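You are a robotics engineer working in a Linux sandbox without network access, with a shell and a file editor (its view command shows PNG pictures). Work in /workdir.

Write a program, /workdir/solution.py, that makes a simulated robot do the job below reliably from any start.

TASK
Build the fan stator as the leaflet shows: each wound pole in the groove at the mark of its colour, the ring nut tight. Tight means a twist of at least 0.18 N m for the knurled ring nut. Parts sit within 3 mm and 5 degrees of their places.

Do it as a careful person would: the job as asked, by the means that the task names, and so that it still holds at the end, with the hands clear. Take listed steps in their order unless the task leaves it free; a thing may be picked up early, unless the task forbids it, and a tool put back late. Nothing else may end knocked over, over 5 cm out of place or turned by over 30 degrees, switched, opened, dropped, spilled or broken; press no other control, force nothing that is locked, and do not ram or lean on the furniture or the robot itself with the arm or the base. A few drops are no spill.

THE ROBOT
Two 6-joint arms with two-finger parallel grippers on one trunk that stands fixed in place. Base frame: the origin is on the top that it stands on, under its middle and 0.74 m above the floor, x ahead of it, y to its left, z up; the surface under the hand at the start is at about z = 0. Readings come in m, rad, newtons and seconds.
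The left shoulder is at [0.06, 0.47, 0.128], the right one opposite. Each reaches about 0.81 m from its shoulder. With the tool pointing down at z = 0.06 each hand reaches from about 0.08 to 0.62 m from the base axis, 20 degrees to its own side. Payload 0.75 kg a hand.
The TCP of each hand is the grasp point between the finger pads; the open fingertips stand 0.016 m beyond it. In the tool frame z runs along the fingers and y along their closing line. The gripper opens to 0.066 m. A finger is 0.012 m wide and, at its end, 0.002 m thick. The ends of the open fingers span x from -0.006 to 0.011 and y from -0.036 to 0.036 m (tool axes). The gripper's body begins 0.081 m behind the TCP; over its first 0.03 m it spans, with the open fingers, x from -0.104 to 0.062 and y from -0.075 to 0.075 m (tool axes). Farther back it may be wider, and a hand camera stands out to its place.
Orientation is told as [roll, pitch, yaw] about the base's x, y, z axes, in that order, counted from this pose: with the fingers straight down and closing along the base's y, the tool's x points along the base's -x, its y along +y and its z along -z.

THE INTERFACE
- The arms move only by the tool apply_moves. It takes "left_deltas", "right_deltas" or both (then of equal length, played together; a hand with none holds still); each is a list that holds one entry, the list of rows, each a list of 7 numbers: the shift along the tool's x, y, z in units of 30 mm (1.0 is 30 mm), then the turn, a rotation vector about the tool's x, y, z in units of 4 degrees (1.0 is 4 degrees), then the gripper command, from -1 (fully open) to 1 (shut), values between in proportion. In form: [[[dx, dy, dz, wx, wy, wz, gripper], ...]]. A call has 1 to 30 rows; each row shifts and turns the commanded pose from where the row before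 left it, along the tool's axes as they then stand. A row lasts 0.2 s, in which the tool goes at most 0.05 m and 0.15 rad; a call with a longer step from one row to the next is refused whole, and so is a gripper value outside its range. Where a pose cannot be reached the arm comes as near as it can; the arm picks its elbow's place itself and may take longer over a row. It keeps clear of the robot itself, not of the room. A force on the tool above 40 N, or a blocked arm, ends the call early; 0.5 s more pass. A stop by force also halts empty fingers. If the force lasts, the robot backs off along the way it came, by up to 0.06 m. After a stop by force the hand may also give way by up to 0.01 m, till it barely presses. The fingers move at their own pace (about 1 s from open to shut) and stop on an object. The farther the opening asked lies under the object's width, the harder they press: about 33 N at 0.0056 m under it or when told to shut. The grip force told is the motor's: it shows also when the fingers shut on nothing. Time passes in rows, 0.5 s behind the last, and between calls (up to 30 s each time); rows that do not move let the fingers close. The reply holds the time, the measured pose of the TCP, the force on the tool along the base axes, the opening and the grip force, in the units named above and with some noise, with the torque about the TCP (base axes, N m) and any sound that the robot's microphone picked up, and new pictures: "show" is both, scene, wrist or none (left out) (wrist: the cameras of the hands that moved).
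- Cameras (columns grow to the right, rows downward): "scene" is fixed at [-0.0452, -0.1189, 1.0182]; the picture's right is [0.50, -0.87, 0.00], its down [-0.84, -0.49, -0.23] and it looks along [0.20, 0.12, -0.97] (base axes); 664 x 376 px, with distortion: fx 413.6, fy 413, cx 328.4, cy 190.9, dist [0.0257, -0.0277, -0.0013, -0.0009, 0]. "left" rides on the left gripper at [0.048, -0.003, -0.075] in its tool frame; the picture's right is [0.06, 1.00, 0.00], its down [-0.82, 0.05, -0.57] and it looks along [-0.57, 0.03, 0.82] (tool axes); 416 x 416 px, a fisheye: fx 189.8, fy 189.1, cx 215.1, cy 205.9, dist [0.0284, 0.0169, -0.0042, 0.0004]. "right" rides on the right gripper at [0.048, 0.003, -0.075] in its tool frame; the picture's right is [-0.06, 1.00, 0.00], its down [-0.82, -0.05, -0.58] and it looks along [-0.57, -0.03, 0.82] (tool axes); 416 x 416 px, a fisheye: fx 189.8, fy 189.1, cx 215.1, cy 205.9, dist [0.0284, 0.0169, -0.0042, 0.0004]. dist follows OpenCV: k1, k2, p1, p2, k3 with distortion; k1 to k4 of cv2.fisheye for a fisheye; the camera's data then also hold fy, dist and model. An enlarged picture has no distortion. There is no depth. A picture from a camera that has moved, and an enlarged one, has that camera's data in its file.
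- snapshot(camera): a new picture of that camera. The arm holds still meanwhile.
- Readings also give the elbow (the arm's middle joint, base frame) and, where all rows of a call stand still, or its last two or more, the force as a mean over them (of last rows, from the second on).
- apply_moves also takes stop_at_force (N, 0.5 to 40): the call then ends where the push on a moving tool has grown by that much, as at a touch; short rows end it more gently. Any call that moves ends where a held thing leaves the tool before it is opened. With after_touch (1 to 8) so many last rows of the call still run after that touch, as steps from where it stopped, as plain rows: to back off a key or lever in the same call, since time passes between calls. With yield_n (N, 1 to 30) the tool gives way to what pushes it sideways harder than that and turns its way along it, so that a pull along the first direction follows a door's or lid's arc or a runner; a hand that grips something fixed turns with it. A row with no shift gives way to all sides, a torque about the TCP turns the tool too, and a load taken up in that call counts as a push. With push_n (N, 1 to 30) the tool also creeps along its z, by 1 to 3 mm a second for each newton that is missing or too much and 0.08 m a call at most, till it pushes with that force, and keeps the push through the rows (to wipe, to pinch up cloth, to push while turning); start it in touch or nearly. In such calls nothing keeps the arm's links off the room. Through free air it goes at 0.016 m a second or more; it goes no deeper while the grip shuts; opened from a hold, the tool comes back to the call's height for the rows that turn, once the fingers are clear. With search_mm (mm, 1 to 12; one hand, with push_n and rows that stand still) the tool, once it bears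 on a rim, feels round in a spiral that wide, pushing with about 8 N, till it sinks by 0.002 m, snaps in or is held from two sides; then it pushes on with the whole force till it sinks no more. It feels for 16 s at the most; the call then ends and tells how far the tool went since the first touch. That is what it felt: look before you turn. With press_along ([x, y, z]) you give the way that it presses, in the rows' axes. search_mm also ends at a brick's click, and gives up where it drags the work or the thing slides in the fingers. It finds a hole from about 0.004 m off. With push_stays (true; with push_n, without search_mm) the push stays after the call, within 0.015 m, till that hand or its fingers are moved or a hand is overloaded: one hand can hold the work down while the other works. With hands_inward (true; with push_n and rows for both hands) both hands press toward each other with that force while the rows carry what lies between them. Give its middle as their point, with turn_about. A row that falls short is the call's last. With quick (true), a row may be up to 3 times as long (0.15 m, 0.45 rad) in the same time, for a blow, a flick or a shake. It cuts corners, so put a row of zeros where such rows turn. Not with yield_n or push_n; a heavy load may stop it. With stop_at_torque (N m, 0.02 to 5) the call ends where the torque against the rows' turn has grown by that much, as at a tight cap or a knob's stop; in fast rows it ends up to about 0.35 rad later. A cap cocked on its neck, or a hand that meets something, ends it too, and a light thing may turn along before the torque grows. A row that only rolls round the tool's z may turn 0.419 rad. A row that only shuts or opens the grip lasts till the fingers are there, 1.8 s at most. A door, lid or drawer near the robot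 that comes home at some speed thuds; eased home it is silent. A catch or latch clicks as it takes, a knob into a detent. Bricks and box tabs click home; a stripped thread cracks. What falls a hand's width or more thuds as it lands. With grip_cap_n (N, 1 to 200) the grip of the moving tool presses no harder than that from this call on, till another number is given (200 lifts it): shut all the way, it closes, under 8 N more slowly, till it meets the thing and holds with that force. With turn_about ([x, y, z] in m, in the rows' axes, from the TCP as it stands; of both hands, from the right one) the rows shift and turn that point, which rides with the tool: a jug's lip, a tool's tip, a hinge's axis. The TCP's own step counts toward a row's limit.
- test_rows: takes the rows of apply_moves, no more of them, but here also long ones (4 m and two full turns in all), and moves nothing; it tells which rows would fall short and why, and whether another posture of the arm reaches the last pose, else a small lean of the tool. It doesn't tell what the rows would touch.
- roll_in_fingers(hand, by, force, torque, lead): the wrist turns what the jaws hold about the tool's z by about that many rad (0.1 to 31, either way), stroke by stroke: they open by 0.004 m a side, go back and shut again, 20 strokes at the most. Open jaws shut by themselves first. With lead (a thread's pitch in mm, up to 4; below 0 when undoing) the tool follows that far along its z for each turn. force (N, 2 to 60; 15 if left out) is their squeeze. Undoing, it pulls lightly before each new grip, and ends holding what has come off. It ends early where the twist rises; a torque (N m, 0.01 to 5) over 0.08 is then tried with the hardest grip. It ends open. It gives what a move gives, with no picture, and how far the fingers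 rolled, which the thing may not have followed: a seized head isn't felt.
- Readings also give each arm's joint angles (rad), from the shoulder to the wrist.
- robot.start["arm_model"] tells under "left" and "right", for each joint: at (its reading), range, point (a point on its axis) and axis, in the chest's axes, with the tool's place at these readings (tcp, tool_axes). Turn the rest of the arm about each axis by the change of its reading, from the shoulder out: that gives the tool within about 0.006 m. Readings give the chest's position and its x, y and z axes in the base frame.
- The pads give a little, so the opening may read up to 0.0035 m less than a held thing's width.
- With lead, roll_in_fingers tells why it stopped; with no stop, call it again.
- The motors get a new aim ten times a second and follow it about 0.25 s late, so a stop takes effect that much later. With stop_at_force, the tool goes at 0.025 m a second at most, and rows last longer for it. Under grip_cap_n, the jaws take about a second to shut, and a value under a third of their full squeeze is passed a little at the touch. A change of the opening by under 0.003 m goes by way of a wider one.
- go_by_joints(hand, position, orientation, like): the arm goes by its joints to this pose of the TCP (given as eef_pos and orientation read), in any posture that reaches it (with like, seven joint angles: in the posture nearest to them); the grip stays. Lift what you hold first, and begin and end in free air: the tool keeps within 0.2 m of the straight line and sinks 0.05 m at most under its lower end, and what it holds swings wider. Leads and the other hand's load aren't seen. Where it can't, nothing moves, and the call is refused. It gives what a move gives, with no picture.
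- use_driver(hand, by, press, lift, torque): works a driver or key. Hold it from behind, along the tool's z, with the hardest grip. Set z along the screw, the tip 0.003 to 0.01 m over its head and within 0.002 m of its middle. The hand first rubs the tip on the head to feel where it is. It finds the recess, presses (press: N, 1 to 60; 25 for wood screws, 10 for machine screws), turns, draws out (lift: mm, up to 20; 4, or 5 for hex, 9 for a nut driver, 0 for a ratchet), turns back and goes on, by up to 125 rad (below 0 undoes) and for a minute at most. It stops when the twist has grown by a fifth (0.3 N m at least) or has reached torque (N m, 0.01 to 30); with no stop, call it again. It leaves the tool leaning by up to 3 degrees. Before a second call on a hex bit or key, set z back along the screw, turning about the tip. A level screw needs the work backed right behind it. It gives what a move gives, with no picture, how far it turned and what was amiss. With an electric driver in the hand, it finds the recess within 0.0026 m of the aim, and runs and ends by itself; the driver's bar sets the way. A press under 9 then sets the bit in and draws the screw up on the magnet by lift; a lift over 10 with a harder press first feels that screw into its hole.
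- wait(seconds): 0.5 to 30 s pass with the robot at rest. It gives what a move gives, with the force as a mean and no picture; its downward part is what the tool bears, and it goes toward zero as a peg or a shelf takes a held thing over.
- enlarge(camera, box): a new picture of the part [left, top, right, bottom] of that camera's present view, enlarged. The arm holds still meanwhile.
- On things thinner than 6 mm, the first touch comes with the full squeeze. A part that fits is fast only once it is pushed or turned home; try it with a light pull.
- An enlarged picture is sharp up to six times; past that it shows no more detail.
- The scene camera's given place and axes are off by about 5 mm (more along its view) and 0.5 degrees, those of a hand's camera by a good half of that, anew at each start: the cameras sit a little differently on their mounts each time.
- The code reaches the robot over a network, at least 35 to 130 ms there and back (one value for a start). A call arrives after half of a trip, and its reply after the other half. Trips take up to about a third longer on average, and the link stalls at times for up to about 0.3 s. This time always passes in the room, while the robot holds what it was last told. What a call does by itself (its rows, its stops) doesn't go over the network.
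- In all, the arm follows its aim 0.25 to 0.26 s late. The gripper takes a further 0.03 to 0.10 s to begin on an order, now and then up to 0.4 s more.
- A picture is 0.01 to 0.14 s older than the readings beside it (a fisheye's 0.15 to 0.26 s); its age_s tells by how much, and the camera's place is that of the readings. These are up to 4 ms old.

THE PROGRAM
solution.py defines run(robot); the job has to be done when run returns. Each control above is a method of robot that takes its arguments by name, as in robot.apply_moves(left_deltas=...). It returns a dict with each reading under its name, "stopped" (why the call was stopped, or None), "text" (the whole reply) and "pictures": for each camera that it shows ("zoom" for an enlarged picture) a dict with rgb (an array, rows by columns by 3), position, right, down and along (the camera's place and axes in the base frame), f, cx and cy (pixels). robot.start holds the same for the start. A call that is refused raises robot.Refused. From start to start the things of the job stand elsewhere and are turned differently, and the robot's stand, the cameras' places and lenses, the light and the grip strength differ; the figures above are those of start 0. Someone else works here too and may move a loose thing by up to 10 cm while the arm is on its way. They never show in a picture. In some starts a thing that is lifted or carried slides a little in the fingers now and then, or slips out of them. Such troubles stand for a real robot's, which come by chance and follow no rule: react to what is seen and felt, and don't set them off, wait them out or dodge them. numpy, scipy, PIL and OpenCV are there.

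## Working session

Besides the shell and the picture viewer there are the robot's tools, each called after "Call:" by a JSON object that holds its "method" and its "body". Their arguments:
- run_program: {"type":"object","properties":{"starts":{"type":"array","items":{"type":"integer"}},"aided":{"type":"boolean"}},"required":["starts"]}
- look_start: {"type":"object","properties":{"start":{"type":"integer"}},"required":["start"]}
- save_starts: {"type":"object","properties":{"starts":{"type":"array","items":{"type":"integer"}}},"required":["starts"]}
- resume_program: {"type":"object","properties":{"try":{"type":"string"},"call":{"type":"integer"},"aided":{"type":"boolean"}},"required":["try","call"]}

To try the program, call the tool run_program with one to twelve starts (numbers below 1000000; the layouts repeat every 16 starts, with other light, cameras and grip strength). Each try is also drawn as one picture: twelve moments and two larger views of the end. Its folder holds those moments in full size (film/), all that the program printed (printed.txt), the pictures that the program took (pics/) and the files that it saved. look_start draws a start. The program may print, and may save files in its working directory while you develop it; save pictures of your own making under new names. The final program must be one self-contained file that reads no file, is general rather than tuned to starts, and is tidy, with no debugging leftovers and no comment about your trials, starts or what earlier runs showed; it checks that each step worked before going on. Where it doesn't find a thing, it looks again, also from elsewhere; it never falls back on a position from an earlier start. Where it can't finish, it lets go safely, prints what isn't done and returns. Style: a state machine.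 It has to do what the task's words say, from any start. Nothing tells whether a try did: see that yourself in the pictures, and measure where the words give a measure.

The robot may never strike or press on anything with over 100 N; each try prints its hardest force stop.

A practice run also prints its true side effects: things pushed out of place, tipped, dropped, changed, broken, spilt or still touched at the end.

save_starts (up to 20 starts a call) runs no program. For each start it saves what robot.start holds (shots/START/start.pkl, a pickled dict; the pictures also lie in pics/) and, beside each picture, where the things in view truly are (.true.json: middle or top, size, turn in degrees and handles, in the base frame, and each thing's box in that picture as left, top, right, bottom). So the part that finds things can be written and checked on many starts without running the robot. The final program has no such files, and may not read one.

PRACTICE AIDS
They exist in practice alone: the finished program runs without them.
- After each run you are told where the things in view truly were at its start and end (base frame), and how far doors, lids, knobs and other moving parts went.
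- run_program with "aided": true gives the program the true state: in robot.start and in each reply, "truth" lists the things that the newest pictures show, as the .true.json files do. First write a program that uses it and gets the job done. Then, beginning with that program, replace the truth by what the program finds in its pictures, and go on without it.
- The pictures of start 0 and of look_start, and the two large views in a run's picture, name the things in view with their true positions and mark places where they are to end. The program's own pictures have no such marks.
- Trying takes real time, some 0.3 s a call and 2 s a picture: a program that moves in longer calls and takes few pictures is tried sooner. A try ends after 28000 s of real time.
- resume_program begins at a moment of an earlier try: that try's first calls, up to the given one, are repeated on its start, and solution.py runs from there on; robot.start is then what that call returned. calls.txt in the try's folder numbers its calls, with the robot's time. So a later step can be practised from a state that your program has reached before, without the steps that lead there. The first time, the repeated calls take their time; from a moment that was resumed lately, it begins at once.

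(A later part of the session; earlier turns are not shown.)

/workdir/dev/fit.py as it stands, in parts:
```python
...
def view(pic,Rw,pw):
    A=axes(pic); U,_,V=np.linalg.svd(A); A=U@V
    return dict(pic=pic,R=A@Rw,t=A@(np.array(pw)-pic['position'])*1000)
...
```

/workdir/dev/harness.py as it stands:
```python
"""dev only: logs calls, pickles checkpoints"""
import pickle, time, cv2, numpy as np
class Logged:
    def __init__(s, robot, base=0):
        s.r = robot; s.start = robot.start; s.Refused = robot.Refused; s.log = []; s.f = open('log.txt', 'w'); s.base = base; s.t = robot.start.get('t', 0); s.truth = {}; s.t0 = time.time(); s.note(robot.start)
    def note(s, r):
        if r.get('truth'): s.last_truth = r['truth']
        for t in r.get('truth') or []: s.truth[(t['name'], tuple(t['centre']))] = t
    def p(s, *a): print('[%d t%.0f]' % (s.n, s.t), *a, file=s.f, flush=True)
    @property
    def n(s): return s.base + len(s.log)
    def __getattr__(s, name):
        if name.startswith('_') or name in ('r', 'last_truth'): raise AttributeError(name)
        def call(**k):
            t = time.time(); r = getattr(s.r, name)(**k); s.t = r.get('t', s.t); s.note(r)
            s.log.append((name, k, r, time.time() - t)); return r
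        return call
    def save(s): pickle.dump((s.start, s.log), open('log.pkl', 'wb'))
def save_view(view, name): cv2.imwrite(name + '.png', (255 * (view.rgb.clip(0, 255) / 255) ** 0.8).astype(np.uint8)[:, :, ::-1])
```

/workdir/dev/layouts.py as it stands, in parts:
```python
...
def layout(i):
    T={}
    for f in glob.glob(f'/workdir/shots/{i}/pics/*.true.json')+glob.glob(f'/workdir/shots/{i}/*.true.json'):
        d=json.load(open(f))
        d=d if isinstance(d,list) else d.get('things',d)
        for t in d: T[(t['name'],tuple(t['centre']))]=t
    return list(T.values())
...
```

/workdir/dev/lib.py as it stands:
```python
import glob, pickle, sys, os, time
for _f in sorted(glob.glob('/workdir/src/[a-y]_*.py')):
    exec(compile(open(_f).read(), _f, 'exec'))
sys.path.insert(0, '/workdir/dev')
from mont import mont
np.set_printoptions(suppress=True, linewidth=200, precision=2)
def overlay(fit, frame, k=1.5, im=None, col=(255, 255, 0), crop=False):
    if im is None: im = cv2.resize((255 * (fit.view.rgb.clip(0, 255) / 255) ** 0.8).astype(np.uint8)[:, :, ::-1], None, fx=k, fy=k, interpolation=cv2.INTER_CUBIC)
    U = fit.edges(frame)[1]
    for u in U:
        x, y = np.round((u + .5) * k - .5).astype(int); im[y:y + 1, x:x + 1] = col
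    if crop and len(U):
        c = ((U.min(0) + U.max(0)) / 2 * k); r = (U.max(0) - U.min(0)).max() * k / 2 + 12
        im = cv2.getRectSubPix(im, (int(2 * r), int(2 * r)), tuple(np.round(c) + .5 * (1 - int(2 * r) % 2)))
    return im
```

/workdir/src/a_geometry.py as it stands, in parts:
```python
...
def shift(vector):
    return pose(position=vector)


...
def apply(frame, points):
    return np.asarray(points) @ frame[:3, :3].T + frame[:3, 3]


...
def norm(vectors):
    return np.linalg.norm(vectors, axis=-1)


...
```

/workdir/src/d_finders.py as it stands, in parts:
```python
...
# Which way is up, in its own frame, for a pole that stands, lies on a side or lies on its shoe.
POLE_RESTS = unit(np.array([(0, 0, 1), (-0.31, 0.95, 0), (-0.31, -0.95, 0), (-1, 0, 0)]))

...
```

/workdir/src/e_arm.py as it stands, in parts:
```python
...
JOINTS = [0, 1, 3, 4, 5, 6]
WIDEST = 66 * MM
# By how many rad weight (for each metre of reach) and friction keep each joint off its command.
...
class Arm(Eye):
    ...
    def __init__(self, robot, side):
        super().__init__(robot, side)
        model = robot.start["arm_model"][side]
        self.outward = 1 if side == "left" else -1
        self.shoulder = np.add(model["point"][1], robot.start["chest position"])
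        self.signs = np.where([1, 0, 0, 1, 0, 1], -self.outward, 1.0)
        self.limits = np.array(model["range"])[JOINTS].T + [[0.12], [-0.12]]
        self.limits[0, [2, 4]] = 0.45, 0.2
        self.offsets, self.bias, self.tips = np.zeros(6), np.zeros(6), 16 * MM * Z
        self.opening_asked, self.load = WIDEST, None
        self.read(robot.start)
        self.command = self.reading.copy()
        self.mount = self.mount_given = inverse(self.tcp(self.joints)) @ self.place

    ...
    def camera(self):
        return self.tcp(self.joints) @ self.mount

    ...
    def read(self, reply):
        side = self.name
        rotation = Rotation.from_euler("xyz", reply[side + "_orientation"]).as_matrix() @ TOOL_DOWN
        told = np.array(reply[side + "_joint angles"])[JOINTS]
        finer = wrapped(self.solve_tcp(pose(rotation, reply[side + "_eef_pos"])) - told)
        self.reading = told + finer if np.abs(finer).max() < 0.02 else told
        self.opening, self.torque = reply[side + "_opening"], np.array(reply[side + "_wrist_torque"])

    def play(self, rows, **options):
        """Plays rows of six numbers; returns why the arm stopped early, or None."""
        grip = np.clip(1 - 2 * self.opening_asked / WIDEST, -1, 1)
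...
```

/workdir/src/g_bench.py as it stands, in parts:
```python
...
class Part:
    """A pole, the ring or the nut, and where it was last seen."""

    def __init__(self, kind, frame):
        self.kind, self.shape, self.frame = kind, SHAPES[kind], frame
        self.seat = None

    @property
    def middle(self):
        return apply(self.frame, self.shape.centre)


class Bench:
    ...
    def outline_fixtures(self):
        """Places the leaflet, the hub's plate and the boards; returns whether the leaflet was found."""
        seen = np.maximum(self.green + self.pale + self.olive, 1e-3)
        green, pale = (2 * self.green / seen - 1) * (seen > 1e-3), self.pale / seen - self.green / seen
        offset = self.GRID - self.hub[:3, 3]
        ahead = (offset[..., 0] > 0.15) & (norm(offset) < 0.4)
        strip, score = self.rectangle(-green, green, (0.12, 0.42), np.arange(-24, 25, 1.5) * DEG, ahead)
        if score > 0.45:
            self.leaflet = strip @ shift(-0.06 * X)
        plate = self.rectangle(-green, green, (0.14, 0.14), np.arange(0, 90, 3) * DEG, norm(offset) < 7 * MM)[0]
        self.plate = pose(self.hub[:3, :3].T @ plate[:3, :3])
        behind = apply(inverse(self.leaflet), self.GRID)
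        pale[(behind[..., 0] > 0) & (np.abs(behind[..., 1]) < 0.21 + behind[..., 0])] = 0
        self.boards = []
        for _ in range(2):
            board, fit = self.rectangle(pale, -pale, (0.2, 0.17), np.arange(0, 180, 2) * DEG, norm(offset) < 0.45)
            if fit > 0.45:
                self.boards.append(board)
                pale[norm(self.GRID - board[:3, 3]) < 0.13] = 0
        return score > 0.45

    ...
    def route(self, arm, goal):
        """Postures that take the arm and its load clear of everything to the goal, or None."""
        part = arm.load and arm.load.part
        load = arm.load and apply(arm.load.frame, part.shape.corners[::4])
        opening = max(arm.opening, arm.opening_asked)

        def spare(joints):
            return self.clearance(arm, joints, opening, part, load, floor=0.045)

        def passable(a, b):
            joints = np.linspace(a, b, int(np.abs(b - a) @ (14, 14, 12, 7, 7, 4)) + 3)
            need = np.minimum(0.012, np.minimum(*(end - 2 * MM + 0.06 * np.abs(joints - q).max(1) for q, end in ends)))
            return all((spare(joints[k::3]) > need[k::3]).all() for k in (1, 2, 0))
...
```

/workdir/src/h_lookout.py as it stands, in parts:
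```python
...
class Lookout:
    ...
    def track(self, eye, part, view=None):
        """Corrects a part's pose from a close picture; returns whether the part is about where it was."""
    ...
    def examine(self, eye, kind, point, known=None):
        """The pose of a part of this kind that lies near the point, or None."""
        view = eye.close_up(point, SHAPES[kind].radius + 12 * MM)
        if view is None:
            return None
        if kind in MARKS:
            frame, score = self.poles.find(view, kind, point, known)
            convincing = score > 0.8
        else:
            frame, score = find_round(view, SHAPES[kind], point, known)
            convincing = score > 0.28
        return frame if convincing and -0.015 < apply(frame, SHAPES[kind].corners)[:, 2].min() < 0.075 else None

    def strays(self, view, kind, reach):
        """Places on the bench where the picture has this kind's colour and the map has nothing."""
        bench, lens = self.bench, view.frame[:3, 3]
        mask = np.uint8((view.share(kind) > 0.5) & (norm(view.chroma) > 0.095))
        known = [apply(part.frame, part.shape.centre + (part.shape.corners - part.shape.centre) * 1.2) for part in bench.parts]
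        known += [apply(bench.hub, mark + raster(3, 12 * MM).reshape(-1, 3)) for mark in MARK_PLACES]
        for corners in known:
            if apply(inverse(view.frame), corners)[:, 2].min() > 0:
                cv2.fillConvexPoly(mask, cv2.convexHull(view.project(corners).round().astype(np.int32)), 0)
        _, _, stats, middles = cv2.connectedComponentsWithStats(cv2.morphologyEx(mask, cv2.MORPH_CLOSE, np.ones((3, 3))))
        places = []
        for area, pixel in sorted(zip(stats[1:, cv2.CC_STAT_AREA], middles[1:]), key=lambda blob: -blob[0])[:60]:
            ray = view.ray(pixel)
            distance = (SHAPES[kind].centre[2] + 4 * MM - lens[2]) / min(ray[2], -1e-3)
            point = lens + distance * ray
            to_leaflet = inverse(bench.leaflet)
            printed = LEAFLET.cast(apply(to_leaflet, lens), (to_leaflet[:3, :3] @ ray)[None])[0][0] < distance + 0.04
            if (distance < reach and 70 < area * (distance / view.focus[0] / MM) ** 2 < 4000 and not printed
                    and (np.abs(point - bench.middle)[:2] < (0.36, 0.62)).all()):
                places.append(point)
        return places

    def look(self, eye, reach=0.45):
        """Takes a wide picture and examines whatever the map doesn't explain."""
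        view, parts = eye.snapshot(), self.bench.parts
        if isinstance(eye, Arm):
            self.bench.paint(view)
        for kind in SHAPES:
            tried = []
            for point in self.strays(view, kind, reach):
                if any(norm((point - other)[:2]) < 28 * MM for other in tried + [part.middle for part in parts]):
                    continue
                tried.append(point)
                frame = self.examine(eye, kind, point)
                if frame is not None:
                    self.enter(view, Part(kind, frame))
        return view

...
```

View /tmp/m.png

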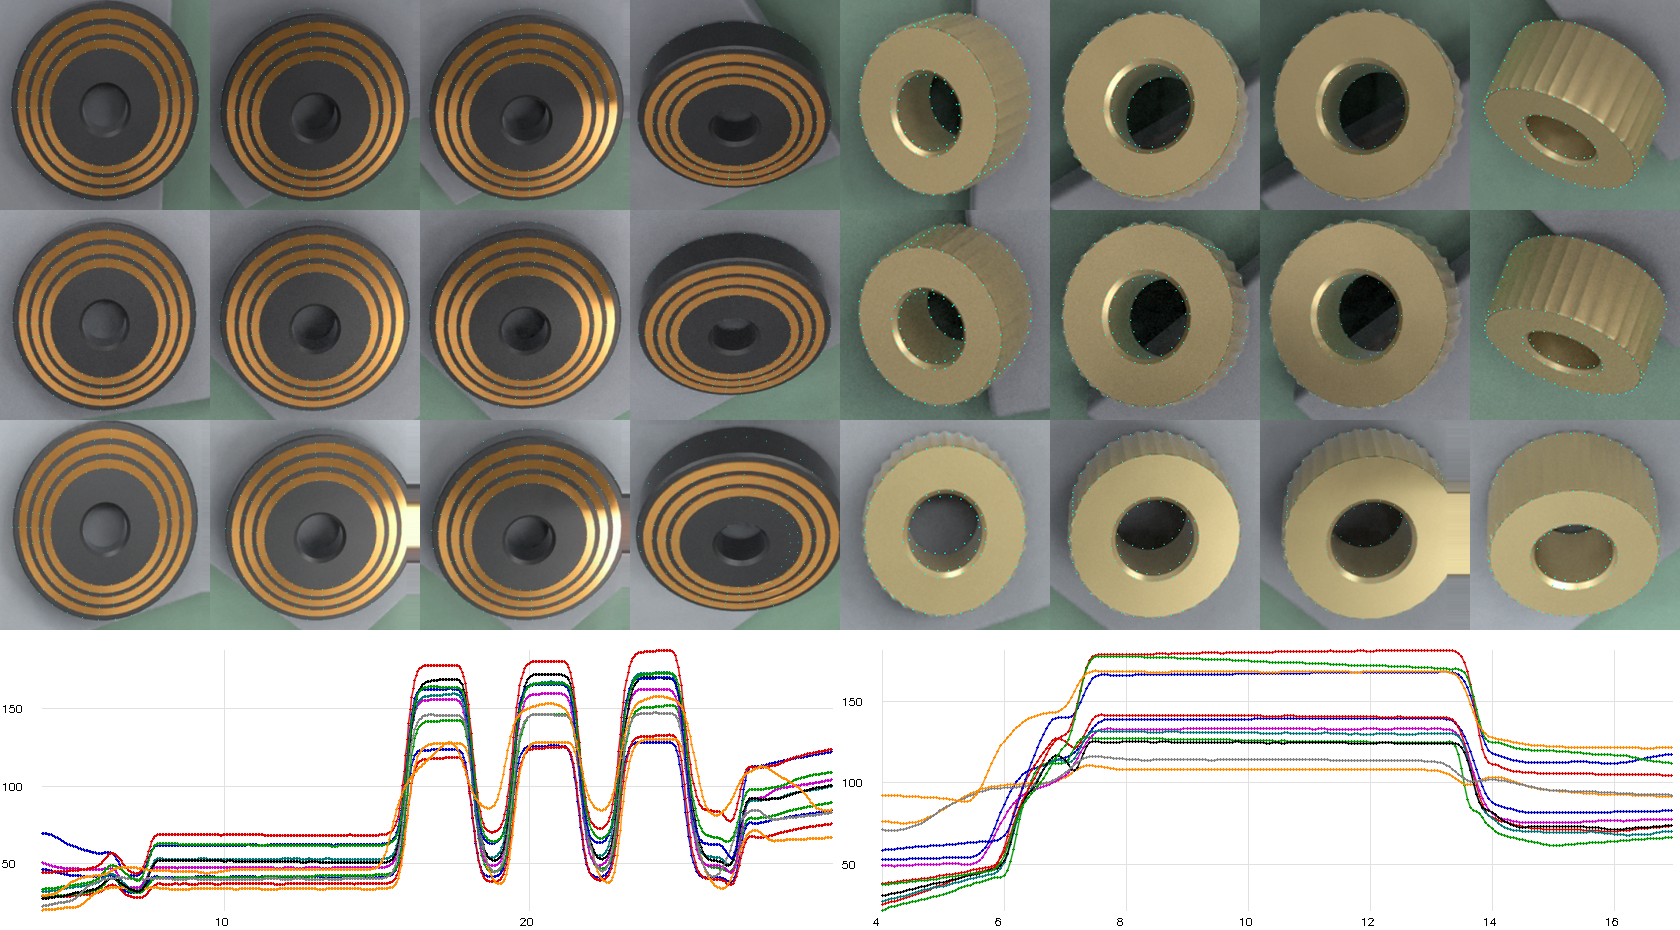

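```bash
cd /workdir/dev && cat x5.py x6.py x8.py x9.py; ls ../runs; for r in ../runs/02[0-3]*; do echo $r; head -c 1500 $r/log.txt; done
```

```text
from lib import *
from harness import *
from x1 import groove
TIP = np.array([23, 0, 5]) * MM
def fingers(arm):
    o = arm.opening / 2 / MM
    F = Shape([(np.array([(x, s * (o + y), z) for x, y, z in [(-6, 0, 16.5), (6.5, 0, 16.5), (-6, 2.5, 16.5), (6.5, 2.5, 16.5), (-10, 0, -40), (22, 0, -40), (-10, 28, -40), (22, 28, -40)]]), BLACK) for s in (1, -1)], 50)
    return F, inverse(arm.mount)
def measure(R, a, cal, held, k, name):
    v = a.close_up(apply(a.tool @ held, [.024, 0, .02]), 0.036); fs = fingers(a)
    F = Fit(v, POLE, RED, [fs]); f = F.refine(F.slide(inverse(a.mount) @ held, .003), (8, 6, 4, 3, 2, 2))
    H = Fit(v, HUB, RED, [fs, (POLE, f)]); h = H.refine(H.slide(inverse(v.frame) @ cal.hub, .004), (6, 4, 3, 2, 2), (.003, .01))
    rel = inverse(groove(h, k)) @ f; d = difference(rel, np.eye(4), TIP)
    R.p(name, 'q %.2f %.2f' % (F.quality, H.quality), 'rel', np.round(d[:3] * 1e3, 2), np.round(d[3:] / DEG, 1), 'slip', np.round(difference(a.mount @ f, held, TIP) * 1e3, 1), 'F', a.force)
    cv2.imwrite(name + '.png', overlay(H, h, im=overlay(F, f), col=(255, 0, 255)))
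    return a.mount @ f, v.frame @ h
def load(robot):
    n, arms, cal, held = pickle.load(open('/workdir/dev/state_x1.pkl', 'rb')); R = Logged(robot, n)
    for x in arms: x.robot = R
    return R, arms[0], cal, held
def run(robot):
    R, a, cal, held = load(robot)
    try:
        h2, hub = measure(R, a, cal, held, 0, 'a')
        goal = groove(hub, 0) @ shift([.0005, .0015, .023]) @ inverse(h2)
        a.follow(a.line(goal), .004); measure(R, a, cal, held, 0, 'b')
        r = R.apply_moves(left_deltas=[[[0] * 6 + [1]] * 3], push_n=6, search_mm=3); a.read(r); R.p(r['text'].split('chest axes')[1]); measure(R, a, cal, held, 0, 'c')
    finally:
        R.save()
from x5 import *
def extra(r): return [l for l in r['text'].split('\n') if not l.startswith(('t:', 'left_', 'right_', 'chest', 'left joints', 'right joints'))]
def run(robot):
    R, a, cal, held = load(robot); rng = np.random.default_rng(2)
    try:
        for i in range(12):
            h2, hub = measure(R, a, cal, held, 0, f'{i}a'); held = h2
            off = np.r_[rng.uniform(-1, 1, 2) * (1.0 if i < 4 else 1.8), 22.5] * MM
            goal = groove(hub, 0) @ shift(off) @ inverse(h2)
            a.follow(a.line(goal), .004); measure(R, a, cal, held, 0, f'{i}b')
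            r = R.apply_moves(left_deltas=[[[0] * 6 + [1]] * 3], push_n=(6, 3, 10)[i % 3], search_mm=3); a.read(r); R.p(extra(r)); measure(R, a, cal, held, 0, f'{i}c')
            a.synchronise()
            s = a.follow(a.line(shift(Z * (groove(hub, 0) @ shift(Z * .031) @ inverse(h2) - a.tool)[2, 3]) @ a.tool), .005); R.p('pull', s, a.opening, a.force)
            if a.opening < .005: break
    finally:
        R.save()
from x5 import *
from x6 import extra
def load(robot, path):
    n, arms, cal, *rest = pickle.load(open(path, 'rb')); R = Logged(robot, n)
    for x in arms: x.robot = R
    return (R, arms, cal, *rest)
def store(R, arms, cal, *rest, name='state.pkl'):
    for x in arms: x.robot = None
    pickle.dump((R.n, arms, cal, *rest), open(name, 'wb')); R.p('saved', name)
    for x in arms: x.robot = R
def measure(R, a, cal, S, held, name):
    v = a.close_up(apply(a.tool @ held, [0, 0, .005]), 0.045); fs = fingers(a)
    F = Fit(v, S, RED, [fs]); f = F.refine(F.slide(inverse(a.mount) @ held, .003), (8, 6, 4, 3, 2, 2))
    w = a.close_up(apply(cal.hub, [0, 0, .02]), 0.075)
    H = Fit(w, HUB, RED, [fs, (S, f)]); h = H.refine(H.slide(inverse(v.frame) @ cal.hub, .004), (6, 4, 3, 2, 2), (.003, .01))
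    rel = inverse(h) @ f
    R.p(name, 'q %.2f %.2f' % (F.quality, H.quality), 'rel', np.round(rel[:3, 3] * 1e3, 2), np.round(rel[:2, 2] / DEG, 1), 'held', np.round((a.mount @ f)[:3, 3] * 1e3, 1), np.round((a.mount @ f)[:2, 2] / DEG, 1), 'F', a.force, 'op', a.opening, 'z', a.tool[2, 3])
    cv2.imwrite(name + '.png', np.hstack([overlay(F, f, 1), overlay(H, h, 1)]))
    return a.mount @ f, v.frame @ h
def pick(R, a, S, c, zg, opening):
    a.opening_asked = opening; a.follow([a.solve(tool_down(0, c + Z * .07))])
    P, s = find_round(a.close_up(c, .04 if S is RING else .028), S, c); R.p('found', s, P[:3, 3], P[:2, 2])
    T = tool_down(0, P[:3, 3] + Z * zg); a.follow(a.line(shift(Z * .02) @ T), .02); a.follow(a.line(T), .007); R.p('err', difference(T, a.tool) * 1e3)
    a.grip(0); R.p(a.opening, a.squeeze); held = inverse(a.tool) @ P
    a.follow(a.line(shift(Z * .09) @ a.tool), .02); return held
def over(a, hub, held, z, off=(0, 0)):
    P = a.tool @ held; return pose(swing(P[:3, 2], hub[:3, 2]) @ P[:3, :3], apply(hub, [*off, z])) @ inverse(held)
def run(robot):
    R, arms, cal, T = load(robot, '/workdir/runs/016_start6/state.pkl'); a = arms[1]
    try:
        C = {n: np.array([t for t in T if n in t['name']][0]['centre']) + [-.008, .007, 0] for n in ('conn', 'nut')}
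        held = pick(R, a, RING, C['conn'], .018, .066)
        a.follow([a.solve(over(a, cal.hub, held, .085))]); held, hub = measure(R, a, cal, RING, held, 'r1')
        a.land(a.solve(over(a, hub, held, .074))); held, hub = measure(R, a, cal, RING, held, 'r2')
        a.follow(a.line(over(a, hub, held, .049)), .003); held, hub = measure(R, a, cal, RING, held, 'r3')
        a.grip(.060); a.follow(a.line(shift(Z * .07) @ a.tool), .02)
        v = a.close_up(apply(hub, Z * .05), .04); P, s = find_round(v, RING, apply(hub, Z * .048)); R.p('ring', s, (inverse(hub) @ P)[:3, 3] * 1e3); save_view(v, 'ring_on')
        held = pick(R, a, NUT, C['nut'], .018, .044)
        a.follow([a.solve(over(a, cal.hub, held, .085))]); held, hub = measure(R, a, cal, NUT, held, 'n1')
        a.land(a.solve(over(a, hub, held, .072))); held, hub = measure(R, a, cal, NUT, held, 'n2')
        store(R, arms, cal, held, hub)
        r = R.apply_moves(right_deltas=[[[0] * 6 + [1]] * 10], push_n=4); a.read(r); R.p(extra(r)); measure(R, a, cal, NUT, held, 'n3')
        for i in range(4):
            r = R.roll_in_fingers(hand='right', by=6.28, force=20, torque=.3, lead=1.75); a.read(r); R.p(extra(r), a.torque, R.log[-1][3]); held, hub = measure(R, a, cal, NUT, held, f'n{i+4}')
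    finally:
        R.save()
from x8 import *
def tr(R):
    return [(t['name'][:7], t['centre'], t.get('yaw')) for t in R.last_truth if any(n in t['name'] for n in ('nut', 'hub'))]
def roll(R, a, by, step, **o):
    n = int(np.ceil(abs(by) / step)); g = float(np.clip(1 - 2 * a.opening_asked / WIDEST, -1, 1)); s = None
    rows = [[0, 0, 0, 0, 0, by / n / (4 * DEG), g]] * n
    r = R.apply_moves(**{a.side + '_deltas': [rows]}, **o); a.read(r)
    a.command = a.reading.copy() if r['stopped'] else a.command + [0, 0, 0, 0, 0, by * a.signs[5]]
    return r['stopped']
def run(robot):
    R, arms, cal, held, hub = load(robot, '/workdir/runs/017_start6/state.pkl'); a = arms[1]; R.base = 95
    try:
        a.read(robot.start); a.opening_asked = 0; a.command = a.reading.copy()
        def log(s): R.snapshot(camera='right'); R.p(s, a.torque, a.force, a.opening, a.squeeze, 'J6 %.3f lag %.3f' % (a.joints[5], (a.command - a.reading)[5]), (inverse(hub) @ a.tool)[:3, 3] * 1e3, tr(R))
        log(roll(R, a, 1.8, .3))
        a.grip(0, grip_cap_n=200); log('grip')
        for i in range(36):
            s = roll(R, a, .025 if i < 28 else .1, .025); log(s); R.p(extra(R.log[-2][2]))
    finally:
        R.save()
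002_start13
003_start13
004_start3
005_start3
006_start3
007_start0
007_start1
007_start15
007_start8
007_start9
008_start6
009_start6
010_start10
010_start13
010_start6
011_start13
012_start13
013_start6
014_start6
015_start6
016_start0
016_start13
016_start6
017_start6
018_start6
019_start6
020_start6
021_start6
022_start6
023_start0
024_start0
../runs/020_start6
[87 t258] at [ 0.02 -0.04  0.  ] [-2.8 -3.2  0. ] 0.0396 0.0 J6 -2.704 lag 0.004 [-0.61 -1.72 78.99] [('knurled', [0.27, -0.011, 0.062], 40.0), ('stator ', [0.27, -0.011, 0.034], -90.0)]
[89 t260] grip [0.05 0.04 0.05] [-1.16 -5.13  0.5 ] 0.027 8.9 J6 -2.701 lag 0.002 [-1.19 -0.74 78.  ] [('knurled', [0.27, -0.011, 0.062], 41.0), ('stator ', [0.27, -0.011, 0.034], -90.0)]
[91 t265] None [-0.18  0.09  0.05] [-0.4 -3.3  2.4] 0.027 9.1 J6 2.687 lag 0.013 [ 0.04  0.24 76.22] [('knurled', [0.27, -0.011, 0.06], 102.0), ('stator ', [0.27, -0.011, 0.034], -90.0)]
[94 t269] back [ 0.    0.01 -0.02] [-1.1 -2.7  0.1] 0.0381 0.1 J6 -2.694 lag -0.006 [ 1.49 -2.04 76.44] [('knurled', [0.27, -0.011, 0.06], 102.0), ('stator ', [0.27, -0.011, 0.034], -90.0)]
[96 t271] grip [-0.1   0.09  0.02] [-0.92 -4.28  0.41] 0.0274 7.9 J6 -2.704 lag 0.005 [-0.68 -0.74 76.41] [('knurled', [0.27, -0.011, 0.06], 102.0), ('stator ', [0.27, -0.011, 0.034], -90.0)]
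[98 t274] stopped in row 10 (right hand): the torque grew by the amount asked; the commanded pose is now the measured one [ 0.05 -0.02 -0.08] [ 0.  -2.  -0.4] 0.0274 9.1 J6 -0.466 lag 0.000 [ 0.16  1.02 75.85] [('knurled', [0.27, -0.011, 0.059], -31.0), ('stator ', [0.27, -0.011, 0.034], -90.0)]
[102 t281] at [ 0.1  -0.08  0.01] [-1.9 -4.2 -1.2] 0.0381 0.0 J6 -2.715 lag 0.023 [-0.51 -1.41 84.75] [('knurled', [0.27, -0.011, 0.059], -31.0), ('stator ', [0.27, -0.011, 0.034], -90.0)]
[104 t282] grip [-0.05 -0.01  0.02] [-1.09 -2.82 -0.2 ] 0.0 24.4 J6 -2../runs/021_start6
[97 t273] None [-0.09  0.04  0.07] [-1.5 -6.1  2.4] 0.0274 8.3 J6 -0.913 lag 0.009 [-0.63  1.14 76.  ] [('knurled', [0.27, -0.011, 0.06], -1.0), ('stator ', [0.27, -0.011, 0.034], -90.0)]
[99 t274] grip [ 0.   -0.03  0.05] [-1.92 -6.87  2.25] 0.0266 31.8 J6 -0.905 lag 0.001 [-0.53  1.14 76.  ] [('knurled', [0.27, -0.011, 0.06], -2.0), ('stator ', [0.27, -0.011, 0.034], -90.0)]
[101 t274] None [-0.24  0.09  0.02] [-1.3 -3.7  6.6] 0.0266 32.1 J6 -0.883 lag 0.004 [-0.53  1.15 75.99] [('knurled', [0.27, -0.011, 0.06], -3.0), ('stator ', [0.27, -0.011, 0.034], -90.0)]
[101 t274] []
[103 t275] None [-0.15 -0.07  0.04] [-1.4 -6.1  5.1] 0.0266 32.3 J6 -0.862 lag 0.008 [-0.53  1.24 75.91] [('knurled', [0.27, -0.011, 0.06], -4.0), ('stator ', [0.27, -0.011, 0.034], -90.0)]
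[103 t275] []
[105 t276] None [-0.02 -0.18  0.08] [ -3.3 -11.4   3. ] 0.0266 31.9 J6 -0.831 lag 0.002 [-0.53  1.24 75.91] [('knurled', [0.27, -0.011, 0.06], -6.0), ('stator ', [0.27, -0.011, 0.034], -90.0)]
[105 t276] []
[107 t277] None [-0.1  -0.17  0.07] [-2.  -7.8  3.2] 0.0266 31.7 J6 -0.812 lag 0.008 [-0.54  1.23 75.93] [('knurled', [0.27, -0.011, 0.06], -7.0), ('stator ', [0.27, -0.011, 0.034], -90.0)]
[107 t277] []
[109 t278] None [-0.1  -0.17  0.05] [-2.4 -7.4  4.8] 0.0266 32.4 J6 -0.792 lag 0.013 [-0.44  1.23 75.93] [('knurled', [0.27, -0.011, 0.06], -8.0), ('stator ', [0.27, -0.011, 0.034], -90.0)]
[109 t278] []
[111 t279] None [-0.23  0.14  0.03] [-0.2 -4.7  9.6] 0.0266 32.2 J6 -0.754 lag 0.000 [-0.43  1.23../runs/022_start6
../runs/023_start0
[0 t0] STATE find_hub real 0
[4 t2]   sight hub scene [221.6  52.2  -6.3] 0.59
[4 t2] STATE clear_arms real 2
[6 t8] STATE calibrate real 4
[6 t8]   route left None cpu 1.3
[8 t13]   sight hub left [206.5  38.3   8.4] 0.54
[8 t13]   route left None cpu 1.0
[8 t13] PRINT Not finished: the left camera could not be calibrated
[8 t13] END real 10
```

```bash
cd /workdir && cut -c1-230 runs/017_start6/log.txt | head -40; echo; cut -c1-200 runs/014_start6/log.txt | head -20; tail -n 44 runs/021_start6/log.txt | grep -v '\[\]$' | cut -c1-110 | sed -n 1,24p; cat dev/x4.py
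```

```text
[38 t55] found 0.34296373 [ 0.31 -0.14  0.01] [ 0.01 -0.01]
[40 t59] err [ 0.39 -0.41  1.72  2.18 -4.8  -3.57]
[41 t60] 0.0518 32.8
[45 t64] r1 q 0.35 0.63 rel [-1.16 -3.53 86.  ] [-0.2  0.9] held [-1.1 -0.8 13.9] [-0.6 -1.3] F [-2.4 -5.  -1.3] op 0.0518 z 0.10042843369989576
[48 t66] r2 q 0.34 0.63 rel [-0.62 -2.18 76.72] [-0.  -1.9] held [-1.1 -0.5 14. ] [-0.7  1.1] F [-1.5 -4.  -1.3] op 0.0518 z 0.09131686388732671
[51 t69] r3 q 0.35 0.57 rel [ 0.08  0.55 47.69] [ 0.  -0.4] held [-1.1 -0.5 13.9] [-0.6  1.2] F [ 1.8  6.3 -0.7] op 0.0518 z 0.062382392540480724
[54 t73] ring 0.39799306 [-0.05 -1.14 43.98]
[56 t75] found 0.4704172 [ 0.35 -0.25  0.01] [ 0.02 -0.02]
[58 t79] err [ 0.58  1.34  1.38  3.53 -4.93 -0.2 ]
[59 t80] 0.0266 33.1
[63 t84] n1 q 0.48 0.44 rel [-0.23 -0.33 86.87] [ 0.6 -0.7] held [-0.6 -0.8 14.4] [-0.5 -0.1] F [-2.9 -5.1 -2. ] op 0.0266 z 0.10220284637759955
[66 t87] n2 q 0.44 0.47 rel [-1.09 -1.77 74.37] [-0.7 -0.9] held [-0.1 -0.9 13.8] [-1.3  0.8] F [ 0.2 -0.7  0.2] op 0.0266 z 0.08885965627926018
[66 t87] saved state.pkl
[67 t90] []
[69 t90] n3 q 0.52 0.51 rel [-0.96 -2.15 67.81] [-0.7 -0.2] held [-0.2 -0.9 13.9] [-1.3  0.5] F [-0.04 -0.61  4.7 ] op 0.0266 z 0.08219301257664896
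[70 t158] ['fingers rolled: 6.283', 'strokes: 7'] [ 0.06 -0.03 -0.01] 35.97165322303772
[72 t158] n4 q 0.14 0.43 rel [-0.72 -2.04 49.92] [ 2.3 -0. ] held [ 0.2 -1.6 11.9] [-1.7  0.1] F [0.85 0.8  0.68] op 0.0659 z 0.06250502011191933
[73 t178] ['fingers rolled: 6.283', 'strokes: 3'] [-0.07  0.06 -0.04] 11.488677024841309
[75 t178] n5 q 0.29 0.40 rel [ 0.55  0.45 48.89] [-1.4 -0.6] held [ 0.5 -1.  13. ] [-1.9  0.2] F [0.63 1.   0.13] op 0.0659 z 0.06253677073403219
[76 t208] ['fingers rolled: 6.283', 'strokes: 4'] [ 0.1  -0.03 -0.03] 15.265373229980469
[78 t208] n6 q 0.27 0.41 rel [ 1.64 -0.51 51.55] [-1.8  2.2] held [0.3 0.7 9.2] [-2.1 -2.8] F [ 0.04  0.43 -0.79] op 0.0659 z 0.061512050687832304
[79 t236] ['fingers rolled: 6.283', 'strokes: 4'] [ 0.11 -0.02  0.03] 17.219662189483643
[81 t236] n7 q 0.19 0.44 rel [ 3.06 -0.38 53.74] [-3.   2.2] held [2.9 0.8 9.9] [-3.5 -3. ] F [-0.99 -1.92 -0.78] op 0.0659 z 0.06435871833737405

[39 t64] a q 0.42 0.77 rel [-0.07  0.53 31.33] [0.  1.  0.1] slip [ 0.1 -0.2 -0.6  4.4 12.3 -3.2] F [-1.8  4.4 -2.1]
[41 t65] b q 0.43 0.72 rel [ 0.31  1.   23.54] [ 0.3 -0.  -0.1] slip [ 0.1 -0.1 -1.  -1.2 12.5 -0.6] F [-0.2 -0.7  0.1]
[42 t84] : [[1.0, 0.0, 0.0001], [0.0, 1.0, 0.0], [-0.0001, 0.0, 1.0]]
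[43 t84] c q 0.30 0.65 rel [0.97 0.48 0.33] [ 0.4 -3.4  1.8] slip [ -0.9  -0.3  -0.6   2.3 -38.7 -13.7] F [0.56 0.44 6.2 ]
[129 t286] None [-0.21 -0.01  0.16] [-0.9 -4.9  4.6] 0.0266 32.3 J6 -0.545 lag 0.016 [-0.23  1.23 75.82] [('kn
[131 t287] None [-0.17  0.28  0.19] [-0.5 -7.1  6.8] 0.0266 31.9 J6 -0.515 lag 0.012 [-0.13  1.24 75.82] [('kn
[133 t288] None [-0.18  0.26  0.18] [-1.2 -6.8  6.2] 0.0266 32.2 J6 -0.490 lag 0.011 [-0.13  1.23 75.83] [('kn
[135 t289] None [-0.15 -0.06  0.21] [-2.9 -6.1  4.3] 0.0266 32.3 J6 -0.470 lag 0.016 [-0.03  1.04 75.51] [('kn
[137 t290] None [-0.17  0.12  0.21] [-0.6 -3.7  6.4] 0.0266 32.5 J6 -0.450 lag 0.021 [-0.04  1.03 75.43] [('kn
[139 t291] None [ 0.   -0.08  0.34] [-2.7 -9.8  0.1] 0.0266 32.0 J6 -0.424 lag 0.020 [-0.04  1.05 75.51] [('kn
[141 t292] None [-0.2   0.16  0.33] [ 0.5 -3.5  9.1] 0.0266 31.7 J6 -0.399 lag 0.020 [ 0.06  0.95 75.41] [('kn
[143 t292] None [-0.11  0.02  0.43] [-1.1 -6.5  4.1] 0.0266 31.7 J6 -0.383 lag 0.029 [ 0.06  0.96 75.39] [('kn
[145 t293] None [-0.17  0.01  0.45] [-1.2 -6.9  3.4] 0.0266 32.3 J6 -0.361 lag 0.032 [ 0.06  0.96 75.39] [('kn
[147 t294] None [-0.16 -0.07  0.5 ] [-0.9 -6.2  3.9] 0.0266 32.4 J6 -0.343 lag 0.039 [ 0.06  0.95 75.4 ] [('kn
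[149 t295] None [-0.03  0.01  0.54] [-3.7 -9.3  4.1] 0.0266 31.5 J6 -0.317 lag 0.038 [ 0.15  0.95 75.41] [('kn
[151 t296] None [-0.02 -0.05  0.52] [-3.1 -9.5  5.7] 0.0266 32.0 J6 -0.292 lag 0.038 [ 0.16  1.23 75.43] [('kn
[153 t297] None [-0.01 -0.01  0.53] [-2.1 -9.7  7.7] 0.0266 32.4 J6 -0.263 lag 0.034 [ 0.28  1.54 75.41] [('kn
[155 t298] None [-0.05  0.26  0.49] [-0.8 -9.6  7.2] 0.0266 32.4 J6 -0.237 lag 0.033 [ 0.39  2.05 75.69] [('kn
[157 t299] None [-0.19  0.24  0.42] [ -3.3 -11.9  11.7] 0.0263 30.4 J6 -0.134 lag 0.030 [ 0.73  3.24 75.68] [(
[159 t300] None [-0.17  0.14  0.43] [ -5.6 -11.8   8.2] 0.0263 31.0 J6 -0.039 lag 0.035 [ 1.74  3.33 75.61] [(
[161 t302] None [-0.07  0.1   0.19] [ -6.8 -16.4   5.9] 0.0255 28.6 J6 0.078 lag 0.019 [ 2.76  4.   75.74] [('
[163 t303] None [-0.14  0.11  0.3 ] [ -6.6 -16.7   3.6] 0.0252 26.7 J6 0.178 lag 0.018 [ 3.87  3.91 75.73] [('
[165 t305] None [-0.11  0.14  0.1 ] [ -7.3 -15.5   3.5] 0.0237 28.7 J6 0.297 lag -0.001 [ 4.76  3.1  75.76] [(
[167 t307] None [-0.28  0.16  0.06] [ -6.  -10.6   9.5] 0.0226 31.7 J6 0.395 lag 0.001 [ 5.83  1.91 75.47] [('
[169 t309] None [-0.05  0.09  0.  ] [ -8.8 -14.4   5.2] 0.0207 26.1 J6 0.499 lag -0.003 [ 7.11  1.47 75.55] [(
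[171 t310] None [-0.04  0.03 -0.03] [ -9.2 -13.9   0.5] 0.0192 27.4 J6 0.594 lag 0.002 [ 8.22  1.17 75.35] [('
from lib import *
from harness import *
def run(robot):
    R = Logged(robot)
    try:
        a = Arm(R, 'left'); a.synchronise()
        def go(q, n):
            s = a.send(a.spaced(np.linspace(a.command, q, n + 1)[1:])); lean = [l for l in a.told.split('\n') if 'leant' in l]
            R.p(np.round(q[:3], 3), np.round(a.reading[:3], 3), np.round((a.reading - a.command)[:3] * 1e3), (s or '')[:40], lean); return s or lean
        Q = lambda j1, j2: np.array([j1, j2, 1.75 - j2, 0, 1.39, 1.57])
        go(Q(0, -.75), 12)
        for j1 in (.04, 0, -.04, -.08, -.12):
            go(Q(j1, -.62), 3)
            for j2 in np.arange(-.56, .1, .03):
                if go(Q(j1, j2), 2) or a.reading[1] < j2 - .03: break
            go(Q(j1, -.62), 6)
    finally:
        R.save()
```

```bash
cd /workdir && python - <<'E'
import re
def sub(f, a, b, n=1):
    s=open(f).read(); assert a in s, (f,a); open(f,'w').write(s.replace(a,b) if n==0 else s.replace(a,b,n))
sub('src/d_finders.py','(-0.31, 0.95, 0), (-0.31, -0.95, 0)','(0.31, 0.95, 0), (0.31, -0.95, 0)')
sub('src/e_arm.py','WIDEST = 66 * MM','WIDEST, FINGERTIPS = 66 * MM, np.array([3.3, 0, 16.3]) * MM')
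sub('src/e_arm.py','np.zeros(6), np.zeros(6), 16 * MM * Z','np.zeros(6), np.zeros(6), FINGERTIPS')
sub('src/e_arm.py','''np.array(reply[side + "_wrist_torque"])
''','''np.array(reply[side + "_wrist_torque"])
        if self.load:
            self.load.frame = self.tool @ self.load.hold
''')
sub('src/g_bench.py','''    """A pole, the ring or the nut, and where it was last seen."""

    def __init__(self, kind, frame):
        self.kind, self.shape, self.frame = kind, SHAPES[kind], frame
        self.seat = None
''','''    """A pole, the ring or the nut: its pose on the bench, in the hand (hold) and on the hub (seat)."""

    def __init__(self, kind, frame, seen_from):
        self.kind, self.shape, self.name = kind, SHAPES[kind], NAMES[kind]
        self.frame, self.seen_from = frame, seen_from
        self.hold = self.seat = None
''')
sub('src/g_bench.py','''(0.12, 0.42), np.arange(-24, 25, 1.5) * DEG, ahead)
        if score > 0.45:
            self.leaflet = strip @ shift(-0.06 * X)''','''(0.19, 0.42), np.arange(-24, 25, 1.5) * DEG, ahead)
        if score > 0.3:
            self.leaflet = strip @ shift(-0.095 * X)''')
sub('src/g_bench.py','return score > 0.45','return score > 0.3')
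sub('src/g_bench.py','''        part = arm.load and arm.load.part
        load = arm.load and apply(arm.load.frame, part.shape.corners[::4])
''','''        part = arm.load
        load = part and apply(part.hold, part.shape.corners[::4])
''')
sub('src/m_job.py','arm.load and arm.load.part','arm.load')
sub('src/h_lookout.py','''            convincing = score > 0.28
''','''            convincing = score > (0.38 if kind == BRASS else 0.3)
''')
sub('src/h_lookout.py','''    def strays(self''','''    def revisit(self, eye, part):
        """Examines a loose part anew; returns whether it is still there."""
        frame = self.examine(eye, part.kind, part.middle, part.frame)
        others = [other.middle for other in self.bench.parts if other is not part]
        if frame is None or any(norm(apply(frame, part.shape.centre) - middle) < 20 * MM for middle in others):
            return self.track(eye, part)
        part.frame, part.seen_from = frame, norm(part.middle - eye.camera[:3, 3])
        return True

    def strays(self''')
sub('src/h_lookout.py','''        for kind in SHAPES:
            tried = []''','''        for part in parts:
            if part.seat is None and part.hold is None and norm(part.middle - view.frame[:3, 3]) < part.seen_from - 0.12:
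                self.revisit(eye, part)
        for kind in SHAPES:
            tried = []''')
sub('src/h_lookout.py','Part(kind, frame))','Part(kind, frame, norm(point - view.frame[:3, 3])))')
sub('src/h_lookout.py','examines whatever the map doesn\'t explain.','examines whatever the map doesn\'t explain or knows only from afar.')
E
cat > dev/show.py <<'E'
"""dev: compare the map in end.pkl with the truth of the layout"""
from off import *
from layouts import layout
KEY={RED:'red w',YELLOW:'yellow w',BLUE:'blue w',COPPER:'conn',BRASS:'nut'}
for r in sys.argv[1:]:
    st=int(r.split('start')[-1]); log=open(r+'/log.txt').read().split('\n')
    if not os.path.exists(r+'/end.pkl'): print(r,'NO END',log[-4:]); continue
    job=load(r+'/end.pkl'); T=layout(st%16); out=[]
    for p in job.bench.parts:
        c=[t for t in T if KEY[p.kind] in t['name']]; t=min(c,key=lambda t:norm(p.middle[:2]-t['centre'][:2]))
        e=norm((p.middle-t['centre'])[:2])*1e3; tilt=np.degrees(np.arccos(p.frame[2,2].clip(-1,1)))
        if e>5 or abs(tilt-t['tilt'])>5: out.append('%s e%.0f tilt %.0f/%d'%(p.name,e,tilt,t['tilt']))
    print(r[5:],'arms',len(job.arms),'parts',len(job.bench.parts),'boards',len(job.bench.boards),out,log[-2],[l for l in log if 'PRINT' in l])
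E
cat solution.py
```

```text
import sys; sys.path.insert(0, '/workdir/dev')
import drive
def run(robot): drive.run(robot)
```

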